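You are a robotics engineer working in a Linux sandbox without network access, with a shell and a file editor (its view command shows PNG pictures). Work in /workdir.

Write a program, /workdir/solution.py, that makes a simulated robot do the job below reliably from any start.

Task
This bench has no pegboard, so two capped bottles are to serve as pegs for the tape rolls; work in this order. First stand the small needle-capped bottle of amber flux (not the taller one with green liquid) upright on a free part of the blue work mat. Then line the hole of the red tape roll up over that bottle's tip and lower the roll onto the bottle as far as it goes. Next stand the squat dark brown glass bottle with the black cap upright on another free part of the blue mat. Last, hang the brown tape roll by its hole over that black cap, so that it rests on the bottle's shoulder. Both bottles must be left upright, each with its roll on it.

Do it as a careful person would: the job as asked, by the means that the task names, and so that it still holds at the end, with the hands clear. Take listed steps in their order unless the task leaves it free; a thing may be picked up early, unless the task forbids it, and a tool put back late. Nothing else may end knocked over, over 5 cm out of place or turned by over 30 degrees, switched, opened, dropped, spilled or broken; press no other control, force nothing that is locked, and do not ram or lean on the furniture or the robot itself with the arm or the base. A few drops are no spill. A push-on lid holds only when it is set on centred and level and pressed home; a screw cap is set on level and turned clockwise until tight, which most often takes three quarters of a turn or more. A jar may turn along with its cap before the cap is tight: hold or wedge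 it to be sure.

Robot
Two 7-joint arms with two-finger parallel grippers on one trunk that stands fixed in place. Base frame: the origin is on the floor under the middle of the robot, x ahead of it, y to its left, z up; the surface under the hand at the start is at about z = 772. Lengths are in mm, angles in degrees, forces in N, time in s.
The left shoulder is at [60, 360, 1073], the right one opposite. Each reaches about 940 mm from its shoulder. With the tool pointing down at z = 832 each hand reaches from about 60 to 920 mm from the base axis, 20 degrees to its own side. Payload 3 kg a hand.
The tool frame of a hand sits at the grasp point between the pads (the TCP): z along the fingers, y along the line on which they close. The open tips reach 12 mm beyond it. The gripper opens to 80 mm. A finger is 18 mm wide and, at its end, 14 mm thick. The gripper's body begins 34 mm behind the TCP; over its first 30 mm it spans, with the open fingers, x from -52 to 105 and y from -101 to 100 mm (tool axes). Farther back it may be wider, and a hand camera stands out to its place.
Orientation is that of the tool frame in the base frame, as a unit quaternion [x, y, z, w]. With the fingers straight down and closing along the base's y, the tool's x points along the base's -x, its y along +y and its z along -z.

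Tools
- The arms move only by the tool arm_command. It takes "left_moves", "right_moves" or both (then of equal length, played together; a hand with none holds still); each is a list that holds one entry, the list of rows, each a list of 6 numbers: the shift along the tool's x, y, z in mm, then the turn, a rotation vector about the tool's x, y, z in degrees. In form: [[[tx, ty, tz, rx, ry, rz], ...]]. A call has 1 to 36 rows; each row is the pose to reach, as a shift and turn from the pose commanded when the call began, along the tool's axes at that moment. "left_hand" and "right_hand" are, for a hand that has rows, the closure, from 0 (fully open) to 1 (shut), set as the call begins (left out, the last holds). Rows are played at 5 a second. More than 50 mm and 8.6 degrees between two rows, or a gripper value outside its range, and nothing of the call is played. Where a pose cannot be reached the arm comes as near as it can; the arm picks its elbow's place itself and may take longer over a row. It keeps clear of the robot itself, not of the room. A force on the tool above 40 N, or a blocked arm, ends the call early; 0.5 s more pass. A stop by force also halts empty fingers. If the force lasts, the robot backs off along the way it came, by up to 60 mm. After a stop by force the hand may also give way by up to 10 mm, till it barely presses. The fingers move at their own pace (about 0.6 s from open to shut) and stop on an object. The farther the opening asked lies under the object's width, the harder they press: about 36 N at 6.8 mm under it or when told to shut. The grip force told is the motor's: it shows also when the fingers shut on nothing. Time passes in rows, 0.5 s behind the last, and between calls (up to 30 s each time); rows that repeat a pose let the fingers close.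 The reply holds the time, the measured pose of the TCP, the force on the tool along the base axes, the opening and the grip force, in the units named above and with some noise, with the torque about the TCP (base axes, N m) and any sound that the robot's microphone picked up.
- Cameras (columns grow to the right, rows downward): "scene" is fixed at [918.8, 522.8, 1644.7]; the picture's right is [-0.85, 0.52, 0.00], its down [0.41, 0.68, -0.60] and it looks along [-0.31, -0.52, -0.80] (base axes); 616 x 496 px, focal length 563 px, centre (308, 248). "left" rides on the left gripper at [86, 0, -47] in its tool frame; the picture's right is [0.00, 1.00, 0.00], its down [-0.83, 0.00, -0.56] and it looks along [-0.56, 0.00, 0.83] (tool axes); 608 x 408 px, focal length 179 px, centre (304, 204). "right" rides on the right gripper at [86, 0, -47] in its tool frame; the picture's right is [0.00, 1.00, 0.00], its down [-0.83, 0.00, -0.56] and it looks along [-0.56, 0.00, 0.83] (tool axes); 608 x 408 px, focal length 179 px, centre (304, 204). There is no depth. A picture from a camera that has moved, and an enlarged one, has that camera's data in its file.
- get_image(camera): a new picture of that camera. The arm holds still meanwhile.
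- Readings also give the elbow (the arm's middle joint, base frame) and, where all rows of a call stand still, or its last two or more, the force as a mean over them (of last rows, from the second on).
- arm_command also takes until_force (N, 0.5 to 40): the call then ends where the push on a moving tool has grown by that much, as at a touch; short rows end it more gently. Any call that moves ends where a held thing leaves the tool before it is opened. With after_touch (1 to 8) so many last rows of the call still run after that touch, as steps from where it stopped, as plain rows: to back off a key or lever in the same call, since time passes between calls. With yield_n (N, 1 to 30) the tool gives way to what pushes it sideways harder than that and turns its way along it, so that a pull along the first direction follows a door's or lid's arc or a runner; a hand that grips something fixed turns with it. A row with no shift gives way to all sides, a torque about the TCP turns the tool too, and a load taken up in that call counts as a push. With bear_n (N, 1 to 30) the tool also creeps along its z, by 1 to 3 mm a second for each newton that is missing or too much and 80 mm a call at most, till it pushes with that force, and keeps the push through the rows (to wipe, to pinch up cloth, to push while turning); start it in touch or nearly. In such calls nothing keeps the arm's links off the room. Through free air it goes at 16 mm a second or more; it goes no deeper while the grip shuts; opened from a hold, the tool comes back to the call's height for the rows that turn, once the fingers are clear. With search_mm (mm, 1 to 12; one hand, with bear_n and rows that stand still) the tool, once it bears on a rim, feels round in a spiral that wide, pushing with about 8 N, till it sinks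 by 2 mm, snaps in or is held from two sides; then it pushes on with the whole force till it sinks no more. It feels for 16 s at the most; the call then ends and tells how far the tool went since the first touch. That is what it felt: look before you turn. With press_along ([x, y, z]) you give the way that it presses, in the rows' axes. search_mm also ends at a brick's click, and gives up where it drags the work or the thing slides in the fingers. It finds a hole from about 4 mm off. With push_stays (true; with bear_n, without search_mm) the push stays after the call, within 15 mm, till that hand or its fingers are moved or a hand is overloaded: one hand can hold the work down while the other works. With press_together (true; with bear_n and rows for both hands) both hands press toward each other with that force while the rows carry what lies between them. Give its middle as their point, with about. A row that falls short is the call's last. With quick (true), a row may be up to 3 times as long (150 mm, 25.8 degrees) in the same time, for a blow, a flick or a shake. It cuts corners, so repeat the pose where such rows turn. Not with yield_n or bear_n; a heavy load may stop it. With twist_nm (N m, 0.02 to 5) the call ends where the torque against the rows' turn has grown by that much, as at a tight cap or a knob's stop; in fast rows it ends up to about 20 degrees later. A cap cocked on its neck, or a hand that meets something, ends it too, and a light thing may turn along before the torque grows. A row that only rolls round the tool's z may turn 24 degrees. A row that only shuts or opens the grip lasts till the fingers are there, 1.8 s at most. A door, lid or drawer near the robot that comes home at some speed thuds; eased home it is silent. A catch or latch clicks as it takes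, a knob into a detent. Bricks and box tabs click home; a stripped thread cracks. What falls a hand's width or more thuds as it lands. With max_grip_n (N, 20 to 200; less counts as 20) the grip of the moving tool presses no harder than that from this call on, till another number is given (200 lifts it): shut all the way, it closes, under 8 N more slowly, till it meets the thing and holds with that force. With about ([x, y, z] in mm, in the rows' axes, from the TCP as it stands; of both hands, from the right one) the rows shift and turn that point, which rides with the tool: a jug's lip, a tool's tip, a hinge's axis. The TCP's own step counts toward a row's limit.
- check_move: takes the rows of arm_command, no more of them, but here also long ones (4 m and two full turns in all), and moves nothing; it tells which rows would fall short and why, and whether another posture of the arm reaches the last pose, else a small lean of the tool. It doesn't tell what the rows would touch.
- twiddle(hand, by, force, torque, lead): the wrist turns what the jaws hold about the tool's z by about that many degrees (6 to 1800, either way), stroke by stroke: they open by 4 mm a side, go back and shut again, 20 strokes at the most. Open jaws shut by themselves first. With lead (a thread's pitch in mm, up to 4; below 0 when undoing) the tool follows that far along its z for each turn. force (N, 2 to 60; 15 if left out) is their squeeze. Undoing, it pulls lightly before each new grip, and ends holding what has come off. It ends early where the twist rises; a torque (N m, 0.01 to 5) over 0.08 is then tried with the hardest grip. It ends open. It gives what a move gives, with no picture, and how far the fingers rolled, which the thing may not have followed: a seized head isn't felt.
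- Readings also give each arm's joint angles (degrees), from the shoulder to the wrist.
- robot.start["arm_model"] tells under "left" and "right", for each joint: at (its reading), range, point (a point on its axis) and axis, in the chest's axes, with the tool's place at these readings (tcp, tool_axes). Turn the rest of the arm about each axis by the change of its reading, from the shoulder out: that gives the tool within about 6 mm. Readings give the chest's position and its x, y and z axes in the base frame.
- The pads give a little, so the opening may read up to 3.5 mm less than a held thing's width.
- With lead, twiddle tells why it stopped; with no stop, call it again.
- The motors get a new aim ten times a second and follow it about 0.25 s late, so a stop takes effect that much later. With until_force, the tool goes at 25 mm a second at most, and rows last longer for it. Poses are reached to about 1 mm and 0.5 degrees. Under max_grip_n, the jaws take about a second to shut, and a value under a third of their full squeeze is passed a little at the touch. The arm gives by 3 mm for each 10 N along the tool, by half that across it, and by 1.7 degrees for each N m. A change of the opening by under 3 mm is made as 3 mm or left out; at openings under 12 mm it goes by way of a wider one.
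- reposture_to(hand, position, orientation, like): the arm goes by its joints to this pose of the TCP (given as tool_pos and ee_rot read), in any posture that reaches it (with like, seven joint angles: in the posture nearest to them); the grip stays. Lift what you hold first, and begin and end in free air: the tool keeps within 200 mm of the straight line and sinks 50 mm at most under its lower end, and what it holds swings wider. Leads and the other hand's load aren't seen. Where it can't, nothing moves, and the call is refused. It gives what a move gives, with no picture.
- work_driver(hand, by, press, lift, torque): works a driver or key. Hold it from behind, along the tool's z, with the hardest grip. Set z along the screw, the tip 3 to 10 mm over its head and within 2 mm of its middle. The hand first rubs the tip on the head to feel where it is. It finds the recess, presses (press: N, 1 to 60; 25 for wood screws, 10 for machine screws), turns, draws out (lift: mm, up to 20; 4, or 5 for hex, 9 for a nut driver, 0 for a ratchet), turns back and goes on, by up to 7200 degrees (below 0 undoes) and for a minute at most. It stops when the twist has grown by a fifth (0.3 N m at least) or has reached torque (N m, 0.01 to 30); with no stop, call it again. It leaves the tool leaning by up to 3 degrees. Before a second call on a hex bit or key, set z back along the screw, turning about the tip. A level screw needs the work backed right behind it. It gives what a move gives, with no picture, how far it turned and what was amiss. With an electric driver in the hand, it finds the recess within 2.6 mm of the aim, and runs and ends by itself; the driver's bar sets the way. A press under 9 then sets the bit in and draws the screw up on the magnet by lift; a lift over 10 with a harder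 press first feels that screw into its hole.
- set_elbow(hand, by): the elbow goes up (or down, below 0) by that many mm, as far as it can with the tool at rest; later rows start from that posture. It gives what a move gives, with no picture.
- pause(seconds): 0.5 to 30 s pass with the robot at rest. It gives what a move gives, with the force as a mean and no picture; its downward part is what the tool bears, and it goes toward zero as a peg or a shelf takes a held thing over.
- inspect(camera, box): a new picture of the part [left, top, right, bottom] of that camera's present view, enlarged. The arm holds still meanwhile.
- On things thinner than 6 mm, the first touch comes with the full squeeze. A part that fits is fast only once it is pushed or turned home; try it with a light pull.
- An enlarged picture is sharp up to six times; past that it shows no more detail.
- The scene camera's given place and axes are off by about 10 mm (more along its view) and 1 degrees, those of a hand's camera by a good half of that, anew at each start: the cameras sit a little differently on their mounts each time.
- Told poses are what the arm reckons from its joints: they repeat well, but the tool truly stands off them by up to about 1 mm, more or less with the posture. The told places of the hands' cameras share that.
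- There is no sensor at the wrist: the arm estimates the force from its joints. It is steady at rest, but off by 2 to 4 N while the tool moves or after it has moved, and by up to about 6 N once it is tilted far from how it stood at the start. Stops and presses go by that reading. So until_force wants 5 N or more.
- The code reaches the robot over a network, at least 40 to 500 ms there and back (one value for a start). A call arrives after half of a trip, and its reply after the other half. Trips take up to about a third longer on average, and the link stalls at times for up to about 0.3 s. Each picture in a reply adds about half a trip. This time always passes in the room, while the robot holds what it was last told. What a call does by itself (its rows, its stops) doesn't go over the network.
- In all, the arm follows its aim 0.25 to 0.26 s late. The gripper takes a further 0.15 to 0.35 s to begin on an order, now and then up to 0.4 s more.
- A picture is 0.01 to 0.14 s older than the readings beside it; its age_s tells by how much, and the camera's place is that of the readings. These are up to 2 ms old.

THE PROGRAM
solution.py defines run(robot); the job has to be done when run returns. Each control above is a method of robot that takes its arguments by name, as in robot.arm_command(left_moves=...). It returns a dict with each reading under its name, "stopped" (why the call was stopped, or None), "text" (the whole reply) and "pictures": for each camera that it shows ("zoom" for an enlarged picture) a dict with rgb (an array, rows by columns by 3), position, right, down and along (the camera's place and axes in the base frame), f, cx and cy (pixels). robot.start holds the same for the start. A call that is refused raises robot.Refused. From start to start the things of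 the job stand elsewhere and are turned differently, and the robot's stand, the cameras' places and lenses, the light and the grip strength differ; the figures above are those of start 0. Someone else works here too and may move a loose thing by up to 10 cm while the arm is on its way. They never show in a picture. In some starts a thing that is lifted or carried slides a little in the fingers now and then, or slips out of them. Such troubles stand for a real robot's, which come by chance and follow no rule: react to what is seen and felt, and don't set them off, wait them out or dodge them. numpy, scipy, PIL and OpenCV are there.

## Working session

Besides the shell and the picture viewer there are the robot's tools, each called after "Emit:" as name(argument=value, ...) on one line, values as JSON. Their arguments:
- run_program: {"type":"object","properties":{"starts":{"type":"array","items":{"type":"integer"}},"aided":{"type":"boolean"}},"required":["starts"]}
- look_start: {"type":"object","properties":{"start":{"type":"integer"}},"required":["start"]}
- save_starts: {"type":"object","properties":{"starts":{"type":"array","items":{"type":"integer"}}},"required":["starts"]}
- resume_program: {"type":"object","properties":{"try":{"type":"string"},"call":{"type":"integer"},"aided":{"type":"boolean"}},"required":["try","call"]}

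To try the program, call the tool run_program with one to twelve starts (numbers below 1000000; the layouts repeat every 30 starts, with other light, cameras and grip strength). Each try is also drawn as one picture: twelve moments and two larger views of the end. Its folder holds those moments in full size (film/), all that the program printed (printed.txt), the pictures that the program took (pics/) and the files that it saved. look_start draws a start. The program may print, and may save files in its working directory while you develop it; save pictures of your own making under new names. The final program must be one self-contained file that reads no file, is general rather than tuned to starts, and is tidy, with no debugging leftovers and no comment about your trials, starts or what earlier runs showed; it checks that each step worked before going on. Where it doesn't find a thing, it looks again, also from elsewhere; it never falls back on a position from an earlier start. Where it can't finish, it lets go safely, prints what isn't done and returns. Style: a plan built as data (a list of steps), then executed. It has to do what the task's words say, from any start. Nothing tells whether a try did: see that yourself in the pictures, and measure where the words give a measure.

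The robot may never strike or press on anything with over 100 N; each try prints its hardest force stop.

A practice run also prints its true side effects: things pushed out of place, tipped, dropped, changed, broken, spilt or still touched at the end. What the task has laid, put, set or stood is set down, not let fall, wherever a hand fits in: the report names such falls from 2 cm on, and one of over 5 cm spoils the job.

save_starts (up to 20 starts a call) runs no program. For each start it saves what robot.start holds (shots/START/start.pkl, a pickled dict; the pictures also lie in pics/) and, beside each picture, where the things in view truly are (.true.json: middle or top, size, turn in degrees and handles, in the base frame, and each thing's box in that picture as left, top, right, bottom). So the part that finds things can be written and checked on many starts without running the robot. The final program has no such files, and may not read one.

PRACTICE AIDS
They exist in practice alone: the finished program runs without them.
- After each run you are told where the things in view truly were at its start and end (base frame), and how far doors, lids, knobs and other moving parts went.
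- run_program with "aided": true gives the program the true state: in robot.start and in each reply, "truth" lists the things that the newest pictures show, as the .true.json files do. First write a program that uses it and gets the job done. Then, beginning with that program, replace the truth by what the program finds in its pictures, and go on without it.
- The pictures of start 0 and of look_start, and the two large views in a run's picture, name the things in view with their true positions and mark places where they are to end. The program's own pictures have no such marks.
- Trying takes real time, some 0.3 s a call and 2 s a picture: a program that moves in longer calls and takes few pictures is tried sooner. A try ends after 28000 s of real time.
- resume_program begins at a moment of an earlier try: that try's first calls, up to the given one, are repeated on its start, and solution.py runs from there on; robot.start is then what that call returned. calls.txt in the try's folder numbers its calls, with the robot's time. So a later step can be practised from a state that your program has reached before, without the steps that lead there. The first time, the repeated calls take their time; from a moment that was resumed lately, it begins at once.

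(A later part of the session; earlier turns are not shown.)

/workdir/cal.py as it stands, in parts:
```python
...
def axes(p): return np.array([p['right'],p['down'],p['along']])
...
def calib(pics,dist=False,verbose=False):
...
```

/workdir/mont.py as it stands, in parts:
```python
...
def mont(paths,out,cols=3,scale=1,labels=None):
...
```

```bash
cd /workdir && ls && cat m0.py
```

```text
cal.py
e1.py
e2.py
e3.py
e4.py
e5.py
e6.py
kin.py
kin0.py
m0.py
mont.py
pics
runs
shots
solution.py
start0
t1.py
t2.py
tab.py
v
xlib.py
import numpy as np, pickle
from scipy.spatial.transform import Rotation as Rot
UP=np.array([0,0,1.])
def level(h): return np.array([np.cos(np.radians(h)),np.sin(np.radians(h)),0.])
def attitude(head,lean):
    a,l=level(head),np.radians(lean)
    z=np.sin(l)*a-np.cos(l)*UP; x=np.cos(l)*a+np.sin(l)*UP
    return np.c_[x,np.cross(z,x),z]
class Kin:
    def __init__(s,st,side):
        m=st['arm_model'][side]; s.at=np.array(m['at']); s.rng=np.array(m['range']); s.sign=1 if side=='right' else -1
        C=np.array(st['chest axes']).T; c=np.array(st['chest position'])
        s.pt=np.array(m['point'])@C.T+c; s.ax=np.array(m['axis'])@C.T; s.ax/=np.linalg.norm(s.ax,axis=1)[:,None]
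        s.tcp=C@np.array(m['tcp'])+c; s.R=Rot.from_matrix(C@np.array(m['tool_axes']).T).as_matrix()
    def fk(s,q):
        R=np.eye(3);t=np.zeros(3);P=[];A=[]
        for r,p,a in zip(Rot.from_rotvec(s.ax*np.radians(q-s.at)[:,None]).as_matrix(),s.pt,s.ax):
            P.append(R@p+t); A.append(R@a); t=t+R@(p-r@p); R=R@r
        return R@s.tcp+t,R@s.R,np.array(P),np.array(A)
    def bearing(s,p): return np.degrees(np.arctan2(*(p-s.pt[0])[1::-1]))
    def ik(s,p,head,lean):
        b=s.bearing(p); R=attitude(head,lean); off=s.sign*(head-b)
        q=np.array([s.sign*b,45,0,100,0,35,-180-off]); free=[0,1,3,4,5,6]
        for _ in range(40):
            a,B,P,A=s.fk(q)
            e=np.r_[p-a,200*Rot.from_matrix(R@B.T).as_rotvec()]
            if e@e<0.01: break
            J=np.c_[np.cross(A,a-P),200*A].T[:,free]
            d=np.degrees(np.linalg.solve(J.T@J+20*np.eye(6),J.T@e))
            q[free]+=d*min(1,20/np.abs(d).max()); q[3]=max(q[3],28)
        if e@e>1: return None,-99,None
        return q,min((q-s.rng[:,0]).min(),(s.rng[:,1]-q).min(),q[3]-27),P
class Arm:
    def __init__(s,robot,side):
        s.r=robot; s.side=side; s.K=Kin(robot.start,side); s.last=robot.start; s.sync()
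    def meas(s): return np.array(s.last[s.side+'_tool_pos']),Rot.from_quat(s.last[s.side+'_ee_rot']).as_matrix()
    def sync(s): s.p,s.R=s.meas()
    def hl(s):
        y=s.R[:,1]; h=np.degrees(np.arctan2(y[0],-y[1])); h=(h+s.K.sign*70+180)%360-180-s.K.sign*70
        return h,np.degrees(np.arctan2(s.R[2,0],-s.R[2,2]))
    def go(s,p,head=None,lean=None,step=40,hold=1,grip=None,**k):
        h0,l0=s.hl(); head=h0 if head is None else head; lean=l0 if lean is None else lean; p=np.array(p,float)
        n=max(1,int(np.ceil(max(np.linalg.norm(p-s.p)/step,(abs(head-h0)+abs(lean-l0))/7.5))))
        W=[(s.p+(p-s.p)*u,attitude(h0+(head-h0)*u,l0+(lean-l0)*u)) for u in np.arange(1,n+1)/n]; W+=W[-1:]*hold
        if grip is not None: k[s.side+'_hand']=grip
        for i in range(0,len(W),20):
            rows=[list(np.r_[s.R.T@(a-s.p),Rot.from_matrix(s.R.T@B).as_rotvec(degrees=True)]) for a,B in W[i:i+20]]
            s.last=s.r.arm_command(**{s.side+'_moves':[rows]},**k)
            s.p,s.R=W[i:i+20][-1]
            a,B=s.meas(); e=a-s.p
            if s.last['stopped'] or np.abs(e).max()>3:
                print('   STOP',(s.last['stopped'] or 'short')[:80],a,e.round(1),s.last[s.side+'_joint angles']); s.sync(); return False
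        s.errs.append(e)
        return True
    errs=[]
    def repost(s,p,head,lean):
        q,m,_=s.K.ik(np.array(p,float),head,lean)
        s.last=s.r.reposture_to(hand=s.side,position=list(map(float,p)),orientation=list(Rot.from_matrix(attitude(head,lean)).as_quat()),like=list(q))
        s.sync()
    def heading(s,p,lean):
        b=s.K.bearing(p); best=max((min(s.K.ik(p,b+s.K.sign*o,lean)[1],30)-abs(o)*0.03,b+s.K.sign*o) for o in range(-120,16,15))
        return best[1]
```

```bash
cd /workdir && cat e4.py && cat cal.py && cat mont.py
```

```text
NAMES={'flux bottle':'flux','double sided tape roll':'red','primer bottle':'primer','heat tape roll':'brown','needle cap':'ncap','silicone work mat':'mat','bottle cap':'cap'}
def run(robot):
    A=Arm(robot,'right'); L=Arm(robot,'left'); T={}; log=[]
    def upd(tr):
        for t in tr:
            if t['name'] in NAMES and not (t['name']=='needle cap' and t['size'][0]>25) and not (t['name']=='bottle cap' and t['size'][0]>25):
                n=NAMES[t['name']]; T[n]=t
    upd(robot.start['truth']); c=lambda n:np.array(T[n]['centre'])
    def look(tag,P=None,half=50):
        if P is None: o=robot.get_image(camera='right')
        else:
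            p,R=A.meas(); v=np.array([[0,1,0],[-.827,0,-.562],[-.562,0,.827]])@(R.T@(P-p)-[86,0,-47]); u=np.array([304,204])+179*v[:2]/v[2]
            w=np.array([half,half*408/608]); u=np.clip(u,w,np.array([608,408])-w)
            o=robot.inspect(camera='right',box=[int(b) for b in np.r_[u-w,u+w]])
        upd(o['truth']); log.append(dict(tag=tag,pic=list(o['pictures'].values())[0],pose=A.meas(),gap=A.last['right_finger_gap'],truth=dict(T),seen=[t['name'] for t in o['truth']]))
    def rel(n,tag):
        p,R=A.meas(); h,_=A.hl(); d=c(n)-p
        print(f"  {n} {tag} t={A.last['time_s']} rel {np.round([d@level(h),d@level(h+90),d[2]],0)} tilt {T[n]['tilt']} gap {A.last['right_finger_gap']} F {A.last['right_grip_force']}")
    L.go([400,520,1150])
    for p,h,l in (([480,-60,1050],-70,25),([560,0,1020],-20,35),([600,120,1000],40,45),([560,60,950],10,15),([450,80,1000],-30,35)):
        A.go(p,h,l); look('survey')
    my=c('mat')[1]; S1=np.array([610,my+60,763.]);S2=np.array([610,my-70,763.])
    def carry(n,zg,lean,S,zhov,zend,gap,back=0):
        P0=c(n); P=np.r_[P0[:2],zg]; h=A.heading(P,lean)
        A.go(np.r_[A.p[:2],930]); A.repost(np.r_[P[:2],930]-70*level(h),h,lean); look(n+' far'); look(n+' far z',c(n))
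        for k in range(3):
            P1=c(n); P=np.r_[P1[:2],zg]; h=A.heading(P,lean)
            if np.abs(P1-P0).max()>3: print('MOVED',n,P0,P1,T[n]['tilt'],A.last['time_s'],k,A.p.round())
            elif k: break
            P0=P1
            A.go(P+60*UP-45*level(h),h,lean,grip=1-gap/80); look(n+' hover'); look(n+' hover z',c(n),60)
        A.go(P-back*level(h),step=15); look(n+' at',A.p,90)
        if np.abs(c(n)-P0).max()>3: print('MOVED late',n,P0,c(n)); return False
        A.go(A.p,hold=6,grip=1,max_grip_n=20); look(n+' held',A.p,90); rel(n,'held')
        A.go(np.r_[A.p[:2],zhov],step=15); look(n+' lifted',A.p,90); rel(n,'lifted')
        tgt=S if not isinstance(S,str) else c(S)
        G=np.r_[tgt[:2],zhov]; h=A.heading(np.r_[G[:2],zend],lean)
        A.go(G-45*level(h),h,step=25); look(n+' before'); look(n+' carried',A.p,90); rel(n,'carried')
        if A.last['right_finger_gap']<5:
            print('LOST',n); A.go(A.p+100*UP,grip=0); look('lost'); look('lost z',c(n)); print(T[n]); return False
        if isinstance(S,str):
            look(n+' peg',c(S),50)
            if np.abs(c(S)-tgt).max()>3: print('PEG MOVED',tgt,c(S))
            G=np.r_[c(S)[:2],zhov]
            if n=='red': G=G+2.8*level(T['flux']['yaw'])
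        G[:2]-=(c(n)-A.meas()[0])[:2]
        A.go(G,step=15); look(n+' over',A.p,90)
        if n=='red': A.go(np.r_[G[:2],828],step=10); look('red entered',A.p,90)
        A.go(np.r_[G[:2],zend],step=3,until_force=5,hold=0); look(n+' down',A.p,90); rel(n,'down')
        A.go(A.p,hold=3,grip=1-gap/80); A.go(A.p+90*UP-45*level(h),step=15); look(n+' done'); look(n+' done z',c(n)); print('  ->',T[n]['centre'],T[n]['tilt'])
        return True
    try:
        carry('flux',809,45,S1,865,804,40,3) and carry('red',777,35,'flux',865,775,80) and carry('primer',777,25,S2,815,775,65) and carry('brown',778,25,'primer',830,790,80)
    finally:
        print('errs',np.std(Arm.errs,0).round(2),np.mean(Arm.errs,0).round(2))
        pickle.dump(log,open('log.pkl','wb'))
import numpy as np, pickle, cv2, sys, time
from scipy.spatial.transform import Rotation as Rot
from scipy.optimize import least_squares
def axes(p): return np.array([p['right'],p['down'],p['along']])
def feats(p):
    g=cv2.cvtColor(p['rgb'],cv2.COLOR_RGB2GRAY); m=np.full(g.shape,255,np.uint8); m[390:]=0
    cv2.fillPoly(m,[np.array([[60,408],[190,255],[250,255],[250,335],[190,408]]),np.array([[548,408],[418,255],[358,255],[358,335],[418,408]])],0)
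    k,d=cv2.SIFT_create(contrastThreshold=0.02,enable_precise_upscale=True).detectAndCompute(g,m)
    u=np.array([q.pt for q in k])+0.5
    return np.c_[(u-[p['cx'],p['cy']])/p['f'],np.ones(len(u))],d
def calib(pics,dist=False,verbose=False):
    F=[feats(p) for p in pics]; M=[]
    for i in range(len(pics)):
        for j in range(i):
            for a,b in cv2.BFMatcher().knnMatch(F[i][1],F[j][1],k=2):
                if a.distance<0.75*b.distance: M.append((i,j,F[i][0][a.queryIdx],F[j][0][a.trainIdx]))
    I=np.array([m[0] for m in M]);J=np.array([m[1] for m in M]);U=np.array([m[2] for m in M]);V=np.array([m[3] for m in M])
    A=np.array([Rot.from_matrix(axes(p).T).as_matrix() for p in pics]);C=np.array([p['position'] for p in pics])
    def res(x):
        B=A@Rot.from_rotvec(x[3:6],degrees=True).as_matrix(); c=C+A@x[:3]
        def und(u):
            if not dist: return u
            w=u.copy(); w[:,:2]=(w[:,:2]+x[8:10]/179)*(1+x[6]*0.01+0.01*x[7]*(u[:,:2]**2).sum(1))[:,None]; return w
        u=np.einsum('nij,nj->ni',B[I],und(U));v=np.einsum('nij,nj->ni',B[J],und(V));b=c[I]-c[J]
        nu=np.cross(b,v);nv=np.cross(b,u)
        gu=np.einsum('nij,ni->nj',B[I],nu)[:,:2];gv=np.einsum('nij,ni->nj',B[J],nv)[:,:2]
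        return 179*(u*nu).sum(1)/np.sqrt((gu**2).sum(1)+(gv**2).sum(1))
    x=np.zeros(10 if dist else 6)
    for s in (3,1,0.4): x=least_squares(res,x,loss='cauchy',f_scale=s).x
    r=res(x); return x,len(r),(abs(r)<1).sum(),np.median(abs(r))
if __name__=='__main__':
    np.set_printoptions(precision=2,suppress=True,linewidth=200)
    for s in range(1,9):
        L=pickle.load(open(f'runs/007_start{s}/log.pkl','rb'))
        sv=[l['pic'] for l in L if l['tag']=='survey']; t=time.time()
        print(s,*calib(sv),round(time.time()-t,1))
        print('  dist',*calib(sv,True))
        print('  all ',*calib([l['pic'] for l in L if l['tag'] in('survey','flux far','flux hover','red far','flux done','primer far')]))
import sys
from PIL import Image, ImageDraw
def mont(paths,out,cols=3,scale=1,labels=None):
    ims=[Image.open(p).convert('RGB') if isinstance(p,str) else Image.fromarray(p) for p in paths]
    w=max(i.width for i in ims);h=max(i.height for i in ims)
    w=int(w*scale);h=int(h*scale)
    rows=(len(ims)+cols-1)//cols
    M=Image.new('RGB',(w*cols,h*rows))
    for k,i in enumerate(ims):
        i=i.resize((int(i.width*scale),int(i.height*scale)),Image.LANCZOS)
        d=ImageDraw.Draw(i)
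        l=labels[k] if labels else (paths[k][-40:] if isinstance(paths[k],str) else str(k))
        d.text((2,2),l,fill=(255,255,0),stroke_width=1,stroke_fill=(0,0,0))
        M.paste(i,((k%cols)*w,(k//cols)*h))
    M.save(out)
if __name__=='__main__':
    mont(sys.argv[4:],sys.argv[1],int(sys.argv[2]),float(sys.argv[3]))
```

```bash
cd /workdir && cat > t3.py <<'E'
import pickle
from mont import mont
L=pickle.load(open('runs/009_start7/log.pkl','rb'))
for i,l in enumerate(L): print(i,l['tag'],round(l['pic']['f']),l['pic']['rgb'].shape,end=' | ')
S=[l for l in L if l['tag'].endswith(' z')]
mont([l['pic']['rgb'] for l in S],'v/a.png',3,0.9,[l['tag'] for l in S])
E
python3 t3.py; nproc; python3 -c "import cv2,scipy,numpy;print(cv2.__version__,scipy.__version__,numpy.__version__)"
```

```text
0 survey 179 (408, 608, 3) | 1 survey 179 (408, 608, 3) | 2 survey 179 (408, 608, 3) | 3 survey 179 (408, 608, 3) | 4 survey 179 (408, 608, 3) | 5 flux view 179 (408, 608, 3) | 6 flux view z 1074 (408, 608, 3) | 7 flux view 179 (408, 608, 3) | 8 flux view z 1088 (408, 608, 3) | 9 flux view 179 (408, 608, 3) | 10 flux view z 1088 (408, 608, 3) | 11 flux tilted 603 (408, 608, 3) | 12 flux dropped 179 (408, 608, 3) | 13 flux view 179 (408, 608, 3) | 14 flux view z 1088 (408, 608, 3) | 15 flux view 179 (408, 608, 3) | 16 flux view z 1088 (408, 608, 3) | 17 flux view 179 (408, 608, 3) | 18 flux view z 1088 (408, 608, 3) | 19 primer tilted 603 (408, 608, 3) | 20 primer dropped 179 (408, 608, 3) | 21 primer view 179 (408, 608, 3) | 22 primer view z 1074 (408, 608, 3) | 23 primer view 179 (408, 608, 3) | 24 primer view z 1088 (408, 608, 3) | 25 primer view 179 (408, 608, 3) | 26 primer view z 1088 (408, 608, 3) | 27 after 179 (408, 608, 3) | 2
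4.12.0 1.16.1 2.3.5
```

View /workdir/v/a.png

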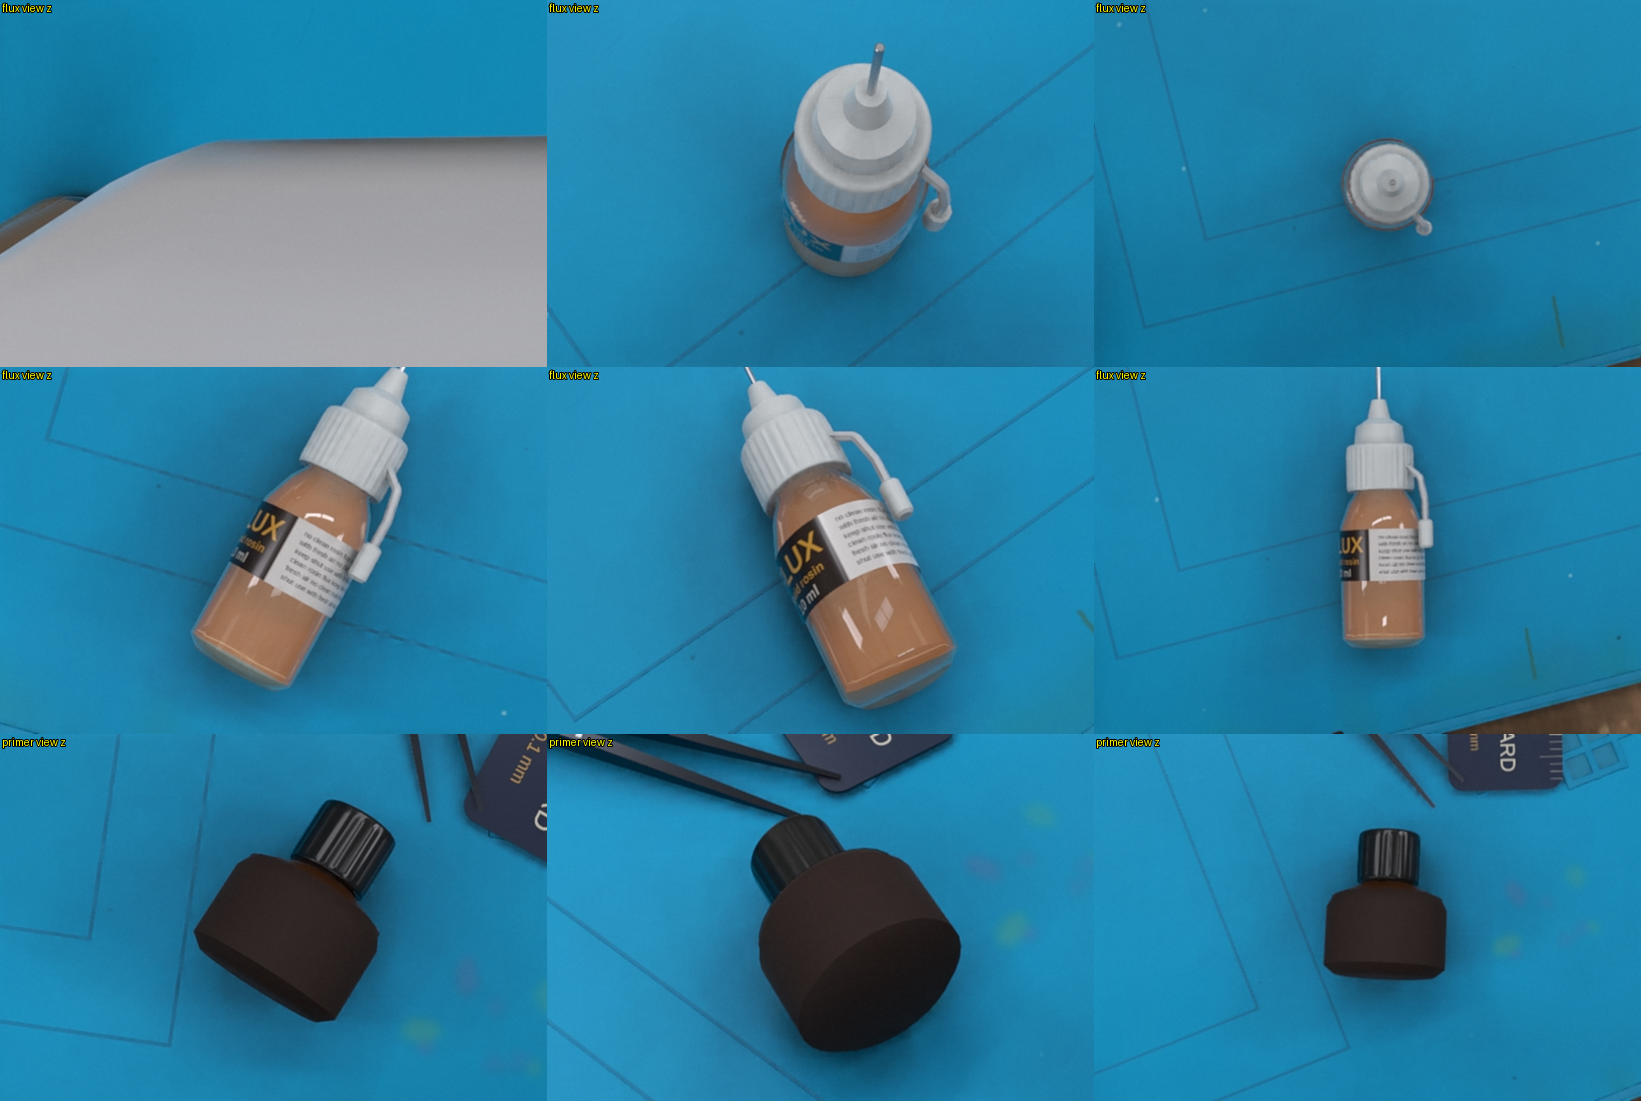

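View /workdir/start0/pics/000_scene.png

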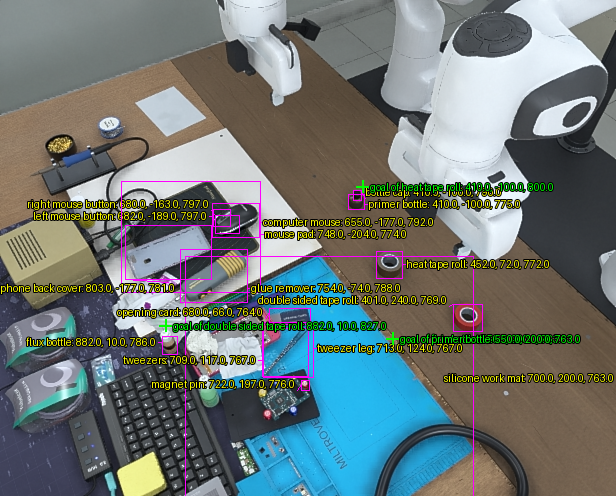

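```bash
cd /workdir && cat > t3.py <<'E'
import pickle, numpy as np, cv2
from mont import mont
def proj(p,P):
    v=np.array([p['right'],p['down'],p['along']])@(np.array(P)-p['position']); return np.array([p['cx'],p['cy']])+p['f']*v[:2]/v[2]
ims=[];lab=[]
for s in range(1,9):
    L=pickle.load(open(f'runs/007_start{s}/log.pkl','rb'))
    for n in ('flux','red','primer','brown'):
        for k in (0,1,3):
            l=L[k]; u=proj(l['pic'],L[4]['truth'][n]['centre'])
            c=cv2.getRectSubPix(l['pic']['rgb'],(44,44),tuple(map(float,np.round(u)+.5)))
            ims.append(cv2.resize(c,None,fx=3,fy=3,interpolation=cv2.INTER_CUBIC)); lab.append(f'{s}{n[0]}{k}')
mont(ims,'v/a.png',12,1,lab)
L=pickle.load(open(f'runs/007_start3/log.pkl','rb'))
mont([l['pic']['rgb'] for l in L[:5]]+[L[5]['pic']['rgb']],'v/b.png',3,0.9)
E
python3 t3.py
```

```text
(no output)
```

View /workdir/v/a.png

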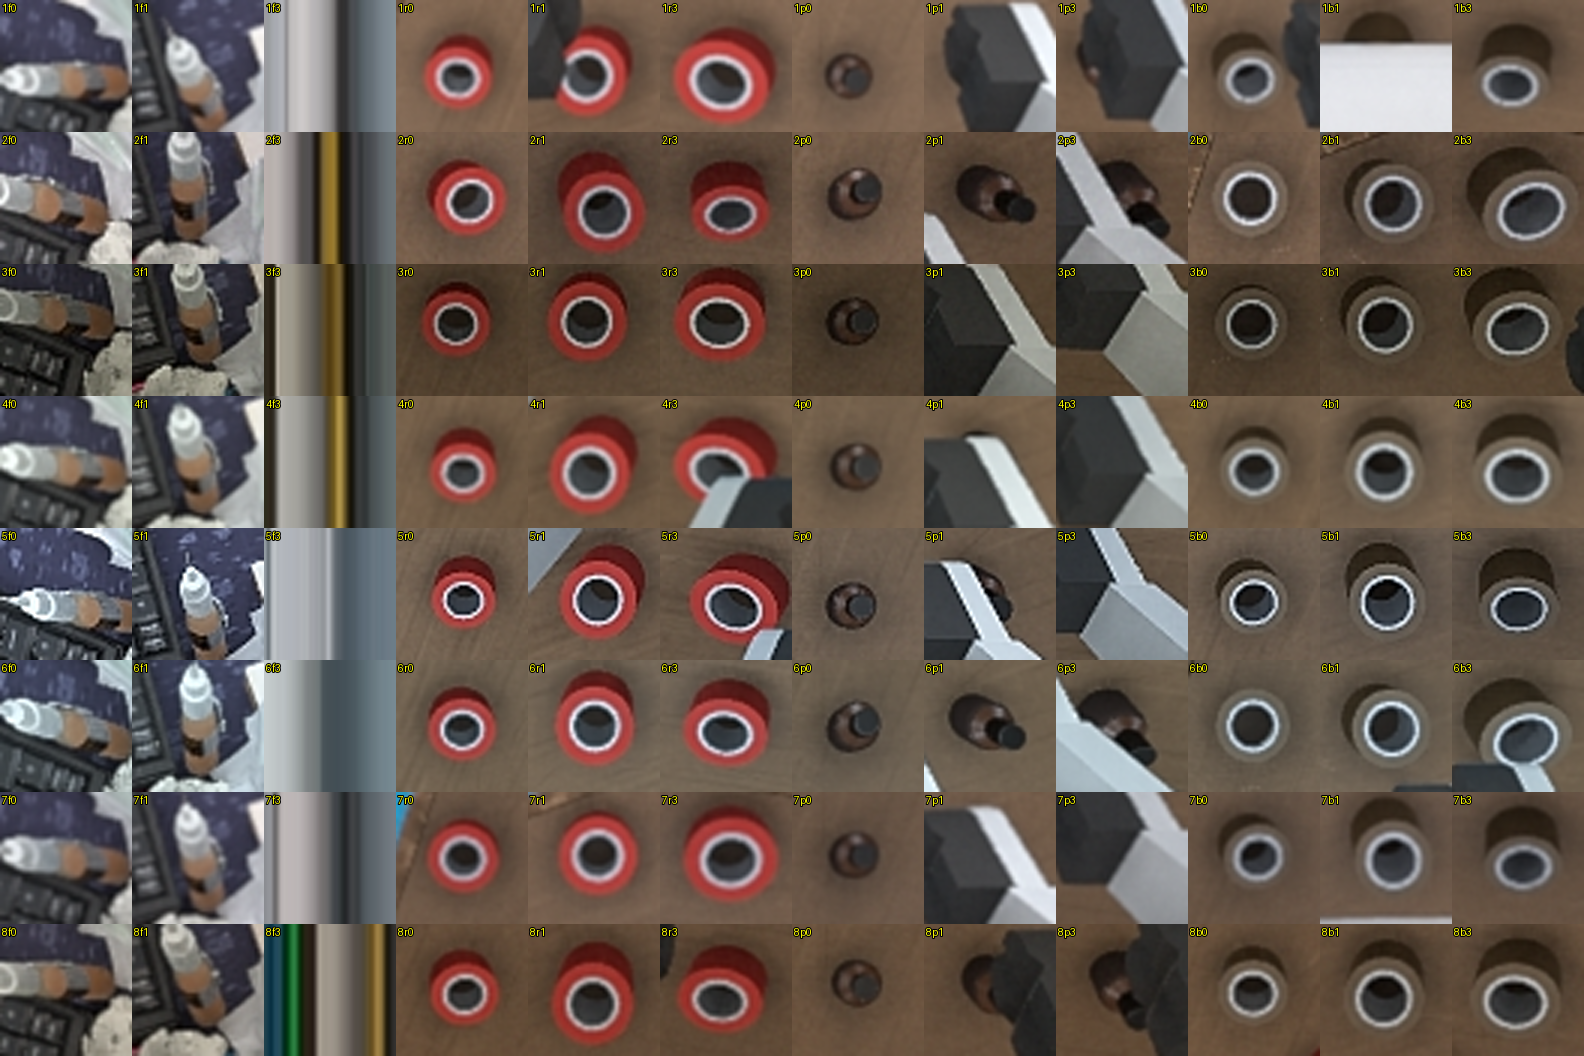

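View /workdir/v/b.png

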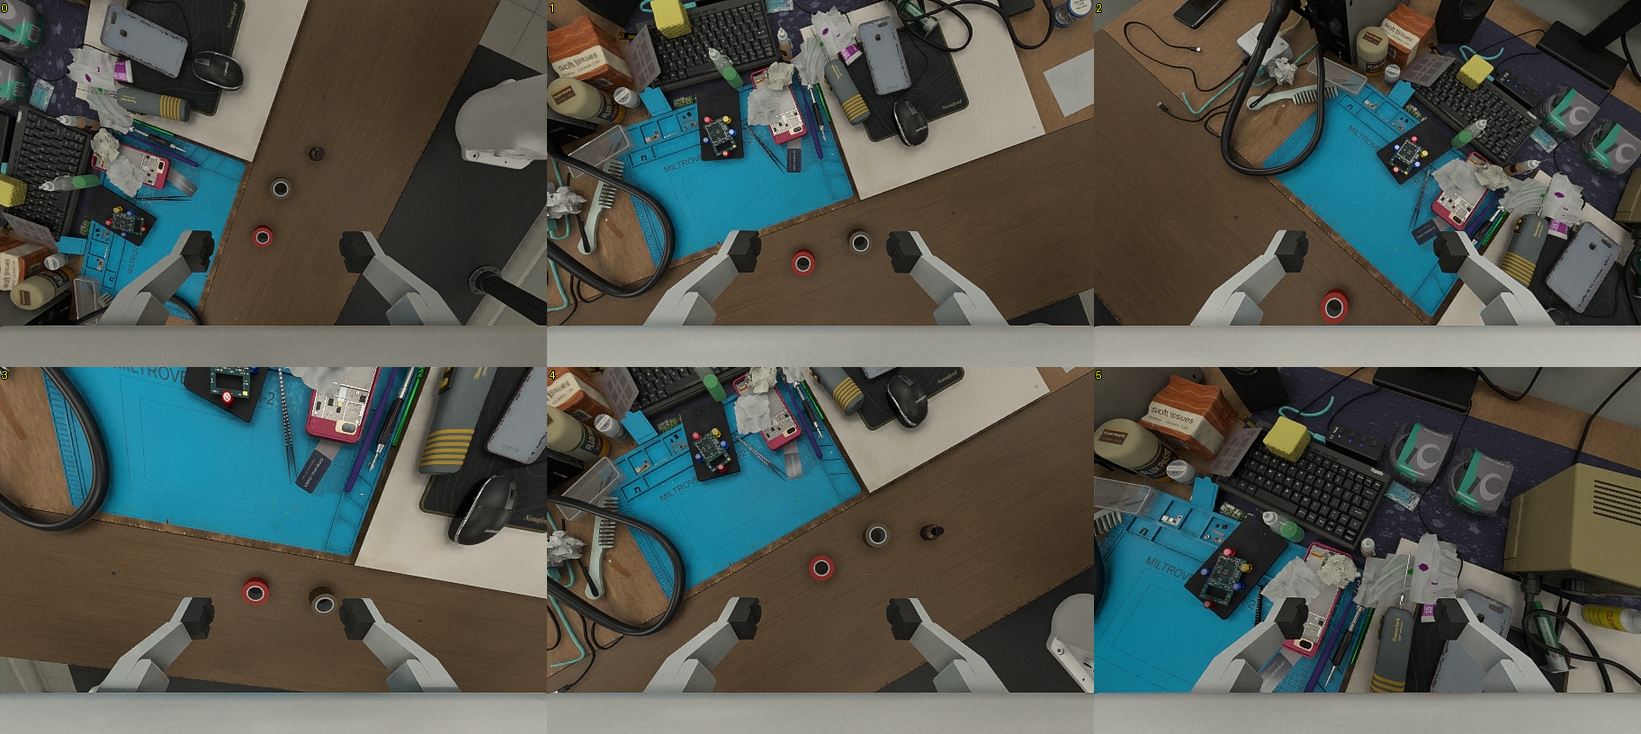

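```bash
cd /workdir && cat > t3.py <<'E'
import pickle, numpy as np, cv2
from mont import mont
from cal import *
L=pickle.load(open('runs/009_start7/log.pkl','rb'))
x=calib([l['pic'] for l in L[:5]])[0]; print(x.round(2))
def cam(p):
    A=Rot.from_matrix(axes(p).T).as_matrix(); return np.array(p['position'])+A@x[:3],A@Rot.from_rotvec(x[3:],degrees=True).as_matrix()
def proj(p,P):
    c,A=cam(p); v=(P-c)@A; return np.array([p['cx'],p['cy']])+p['f']*v[...,:2]/v[...,2:]
ims=[]
for i,n,cn in ((18,'flux','ncap'),(26,'primer','cap')):
    l=L[i]; t=l['truth']; print(t[n],t[cn],cam(l['pic'])[0])
    c=np.array(t[n]['centre'],float); d=np.array(t[cn]['centre'])-c
    v=cam(l['pic'])[1]; u=-v[:,1].copy(); u[2]=0; u/=np.linalg.norm(u)
    e=np.radians(90-t[n]['tilt']); u=u*np.cos(e)+np.array([0,0,np.sin(e)]); w=np.cross(u,[0,0,1]); w/=np.linalg.norm(w)
    a,b=np.meshgrid(np.arange(-22,22,1/12),np.arange(52,-30,-1/12))
    U=proj(l['pic'],c+a[...,None]*w+b[...,None]*u).astype(np.float32)-.5
    im=cv2.remap(l['pic']['rgb'],U[...,0],U[...,1],cv2.INTER_CUBIC)
    for k in range(-30,52,2):
        y=int((52-k)*12); cv2.line(im,(0,y),(40 if k%10 else 528,y),(255,255,0),1)
        if k%10==0: cv2.putText(im,str(k),(42,y-2),0,.4,(255,255,0))
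    for k in range(-20,21,5): cv2.line(im,(int((k+22)*12),0),(int((k+22)*12),984),(255,255,255) if k else (255,0,0),1)
    ims.append(im)
mont(ims,'v/a.png',2,1)
ims=[]
for s in (3,7):
  L=pickle.load(open(f'runs/007_start{s}/log.pkl','rb'))
  print([l['tag'] for l in L])
E
python3 t3.py
```

```text
[-5.08 -0.02 -8.23  0.04  0.32  0.46]
{'name': 'flux bottle', 'centre': [602.0, 207.0, 773.0], 'size': [22.0, 22.0, 49.0], 'yaw': -102.0, 'tilt': 91, 'foot_top_z': [758.0, 789.0]} {'name': 'needle cap', 'centre': [627.0, 198.0, 775.0], 'size': [24.0, 17.0, 52.0], 'yaw': -102.0, 'tilt': 91, 'foot_top_z': [761.0, 789.0]} [ 601.84307783  213.39357432 1029.50125309]
{'name': 'primer bottle', 'centre': [620.0, 74.0, 777.0], 'size': [31.0, 31.0, 30.0], 'yaw': -137.0, 'tilt': 98, 'foot_top_z': [756.0, 798.0]} {'name': 'bottle cap', 'centre': [634.0, 68.0, 775.0], 'size': [17.0, 17.0, 13.0], 'yaw': -137.0, 'tilt': 98, 'foot_top_z': [763.0, 786.0]} [ 619.74614056   79.18158237 1028.82133972]
['survey', 'survey', 'survey', 'survey', 'survey', 'flux far', 'flux far z', 'flux hover', 'flux hover z', 'flux at', 'flux held', 'flux lifted', 'flux before', 'flux carried', 'flux over', 'flux down', 'flux done', 'flux done z', 'red far', 'red far z', 'red hover', 'red hover z', 'red at', 'red held', 'red lifted', 'red before', 'red carried', 'red peg', 'red over', 'red entered', 'red down', 'red done', 'red done z', 'primer far', 'primer far z', 'primer hover', 'primer hover z', 'primer at', 'primer held', 'primer lifted', 'primer before', 'primer carried', 'primer over', 'primer down', 'primer done', 'primer done z', 'brown far', 'brown far z', 'brown hover', 'brown hover z', 'brown at', 'brown held', 'brown lifted', 'brown before', 'brown carried', 'brown peg', 'brown over', 'brown down', 'brown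 done', 'brown done z']
['survey', 'survey', 'survey', 'survey', 'survey', 'flux far', 'flux far z', 'flux hover', 'flux hover z', 'flux at', 'flux held', 'flux lifted', 'flux before', 'flux carried', 'flux over', 'flux down', 'flux done', 'flux done z', 'red far', 'red far z', 'red hover', 'red hover z', 'red at', 'red held', 'red lifted', 'red before', 'red carried', 'red peg', 'red over', 'red entered', 'red down', 'red done', 'red done z', 'primer far', 'primer far z', 'primer hover', 'primer hover z', 'primer at', 'primer held', 'primer lifted', 'primer before', 'primer carried', 'primer over', 'primer down', 'primer done', 'primer done z', 'brown far', 'brown far z', 'brown hover', 'brown hover z', 'brown at', 'brown held', 'brown lifted', 'brown before', 'brown carried', 'brown peg', 'brown over', 'brown down', 'brown done', 'brown done z']
```

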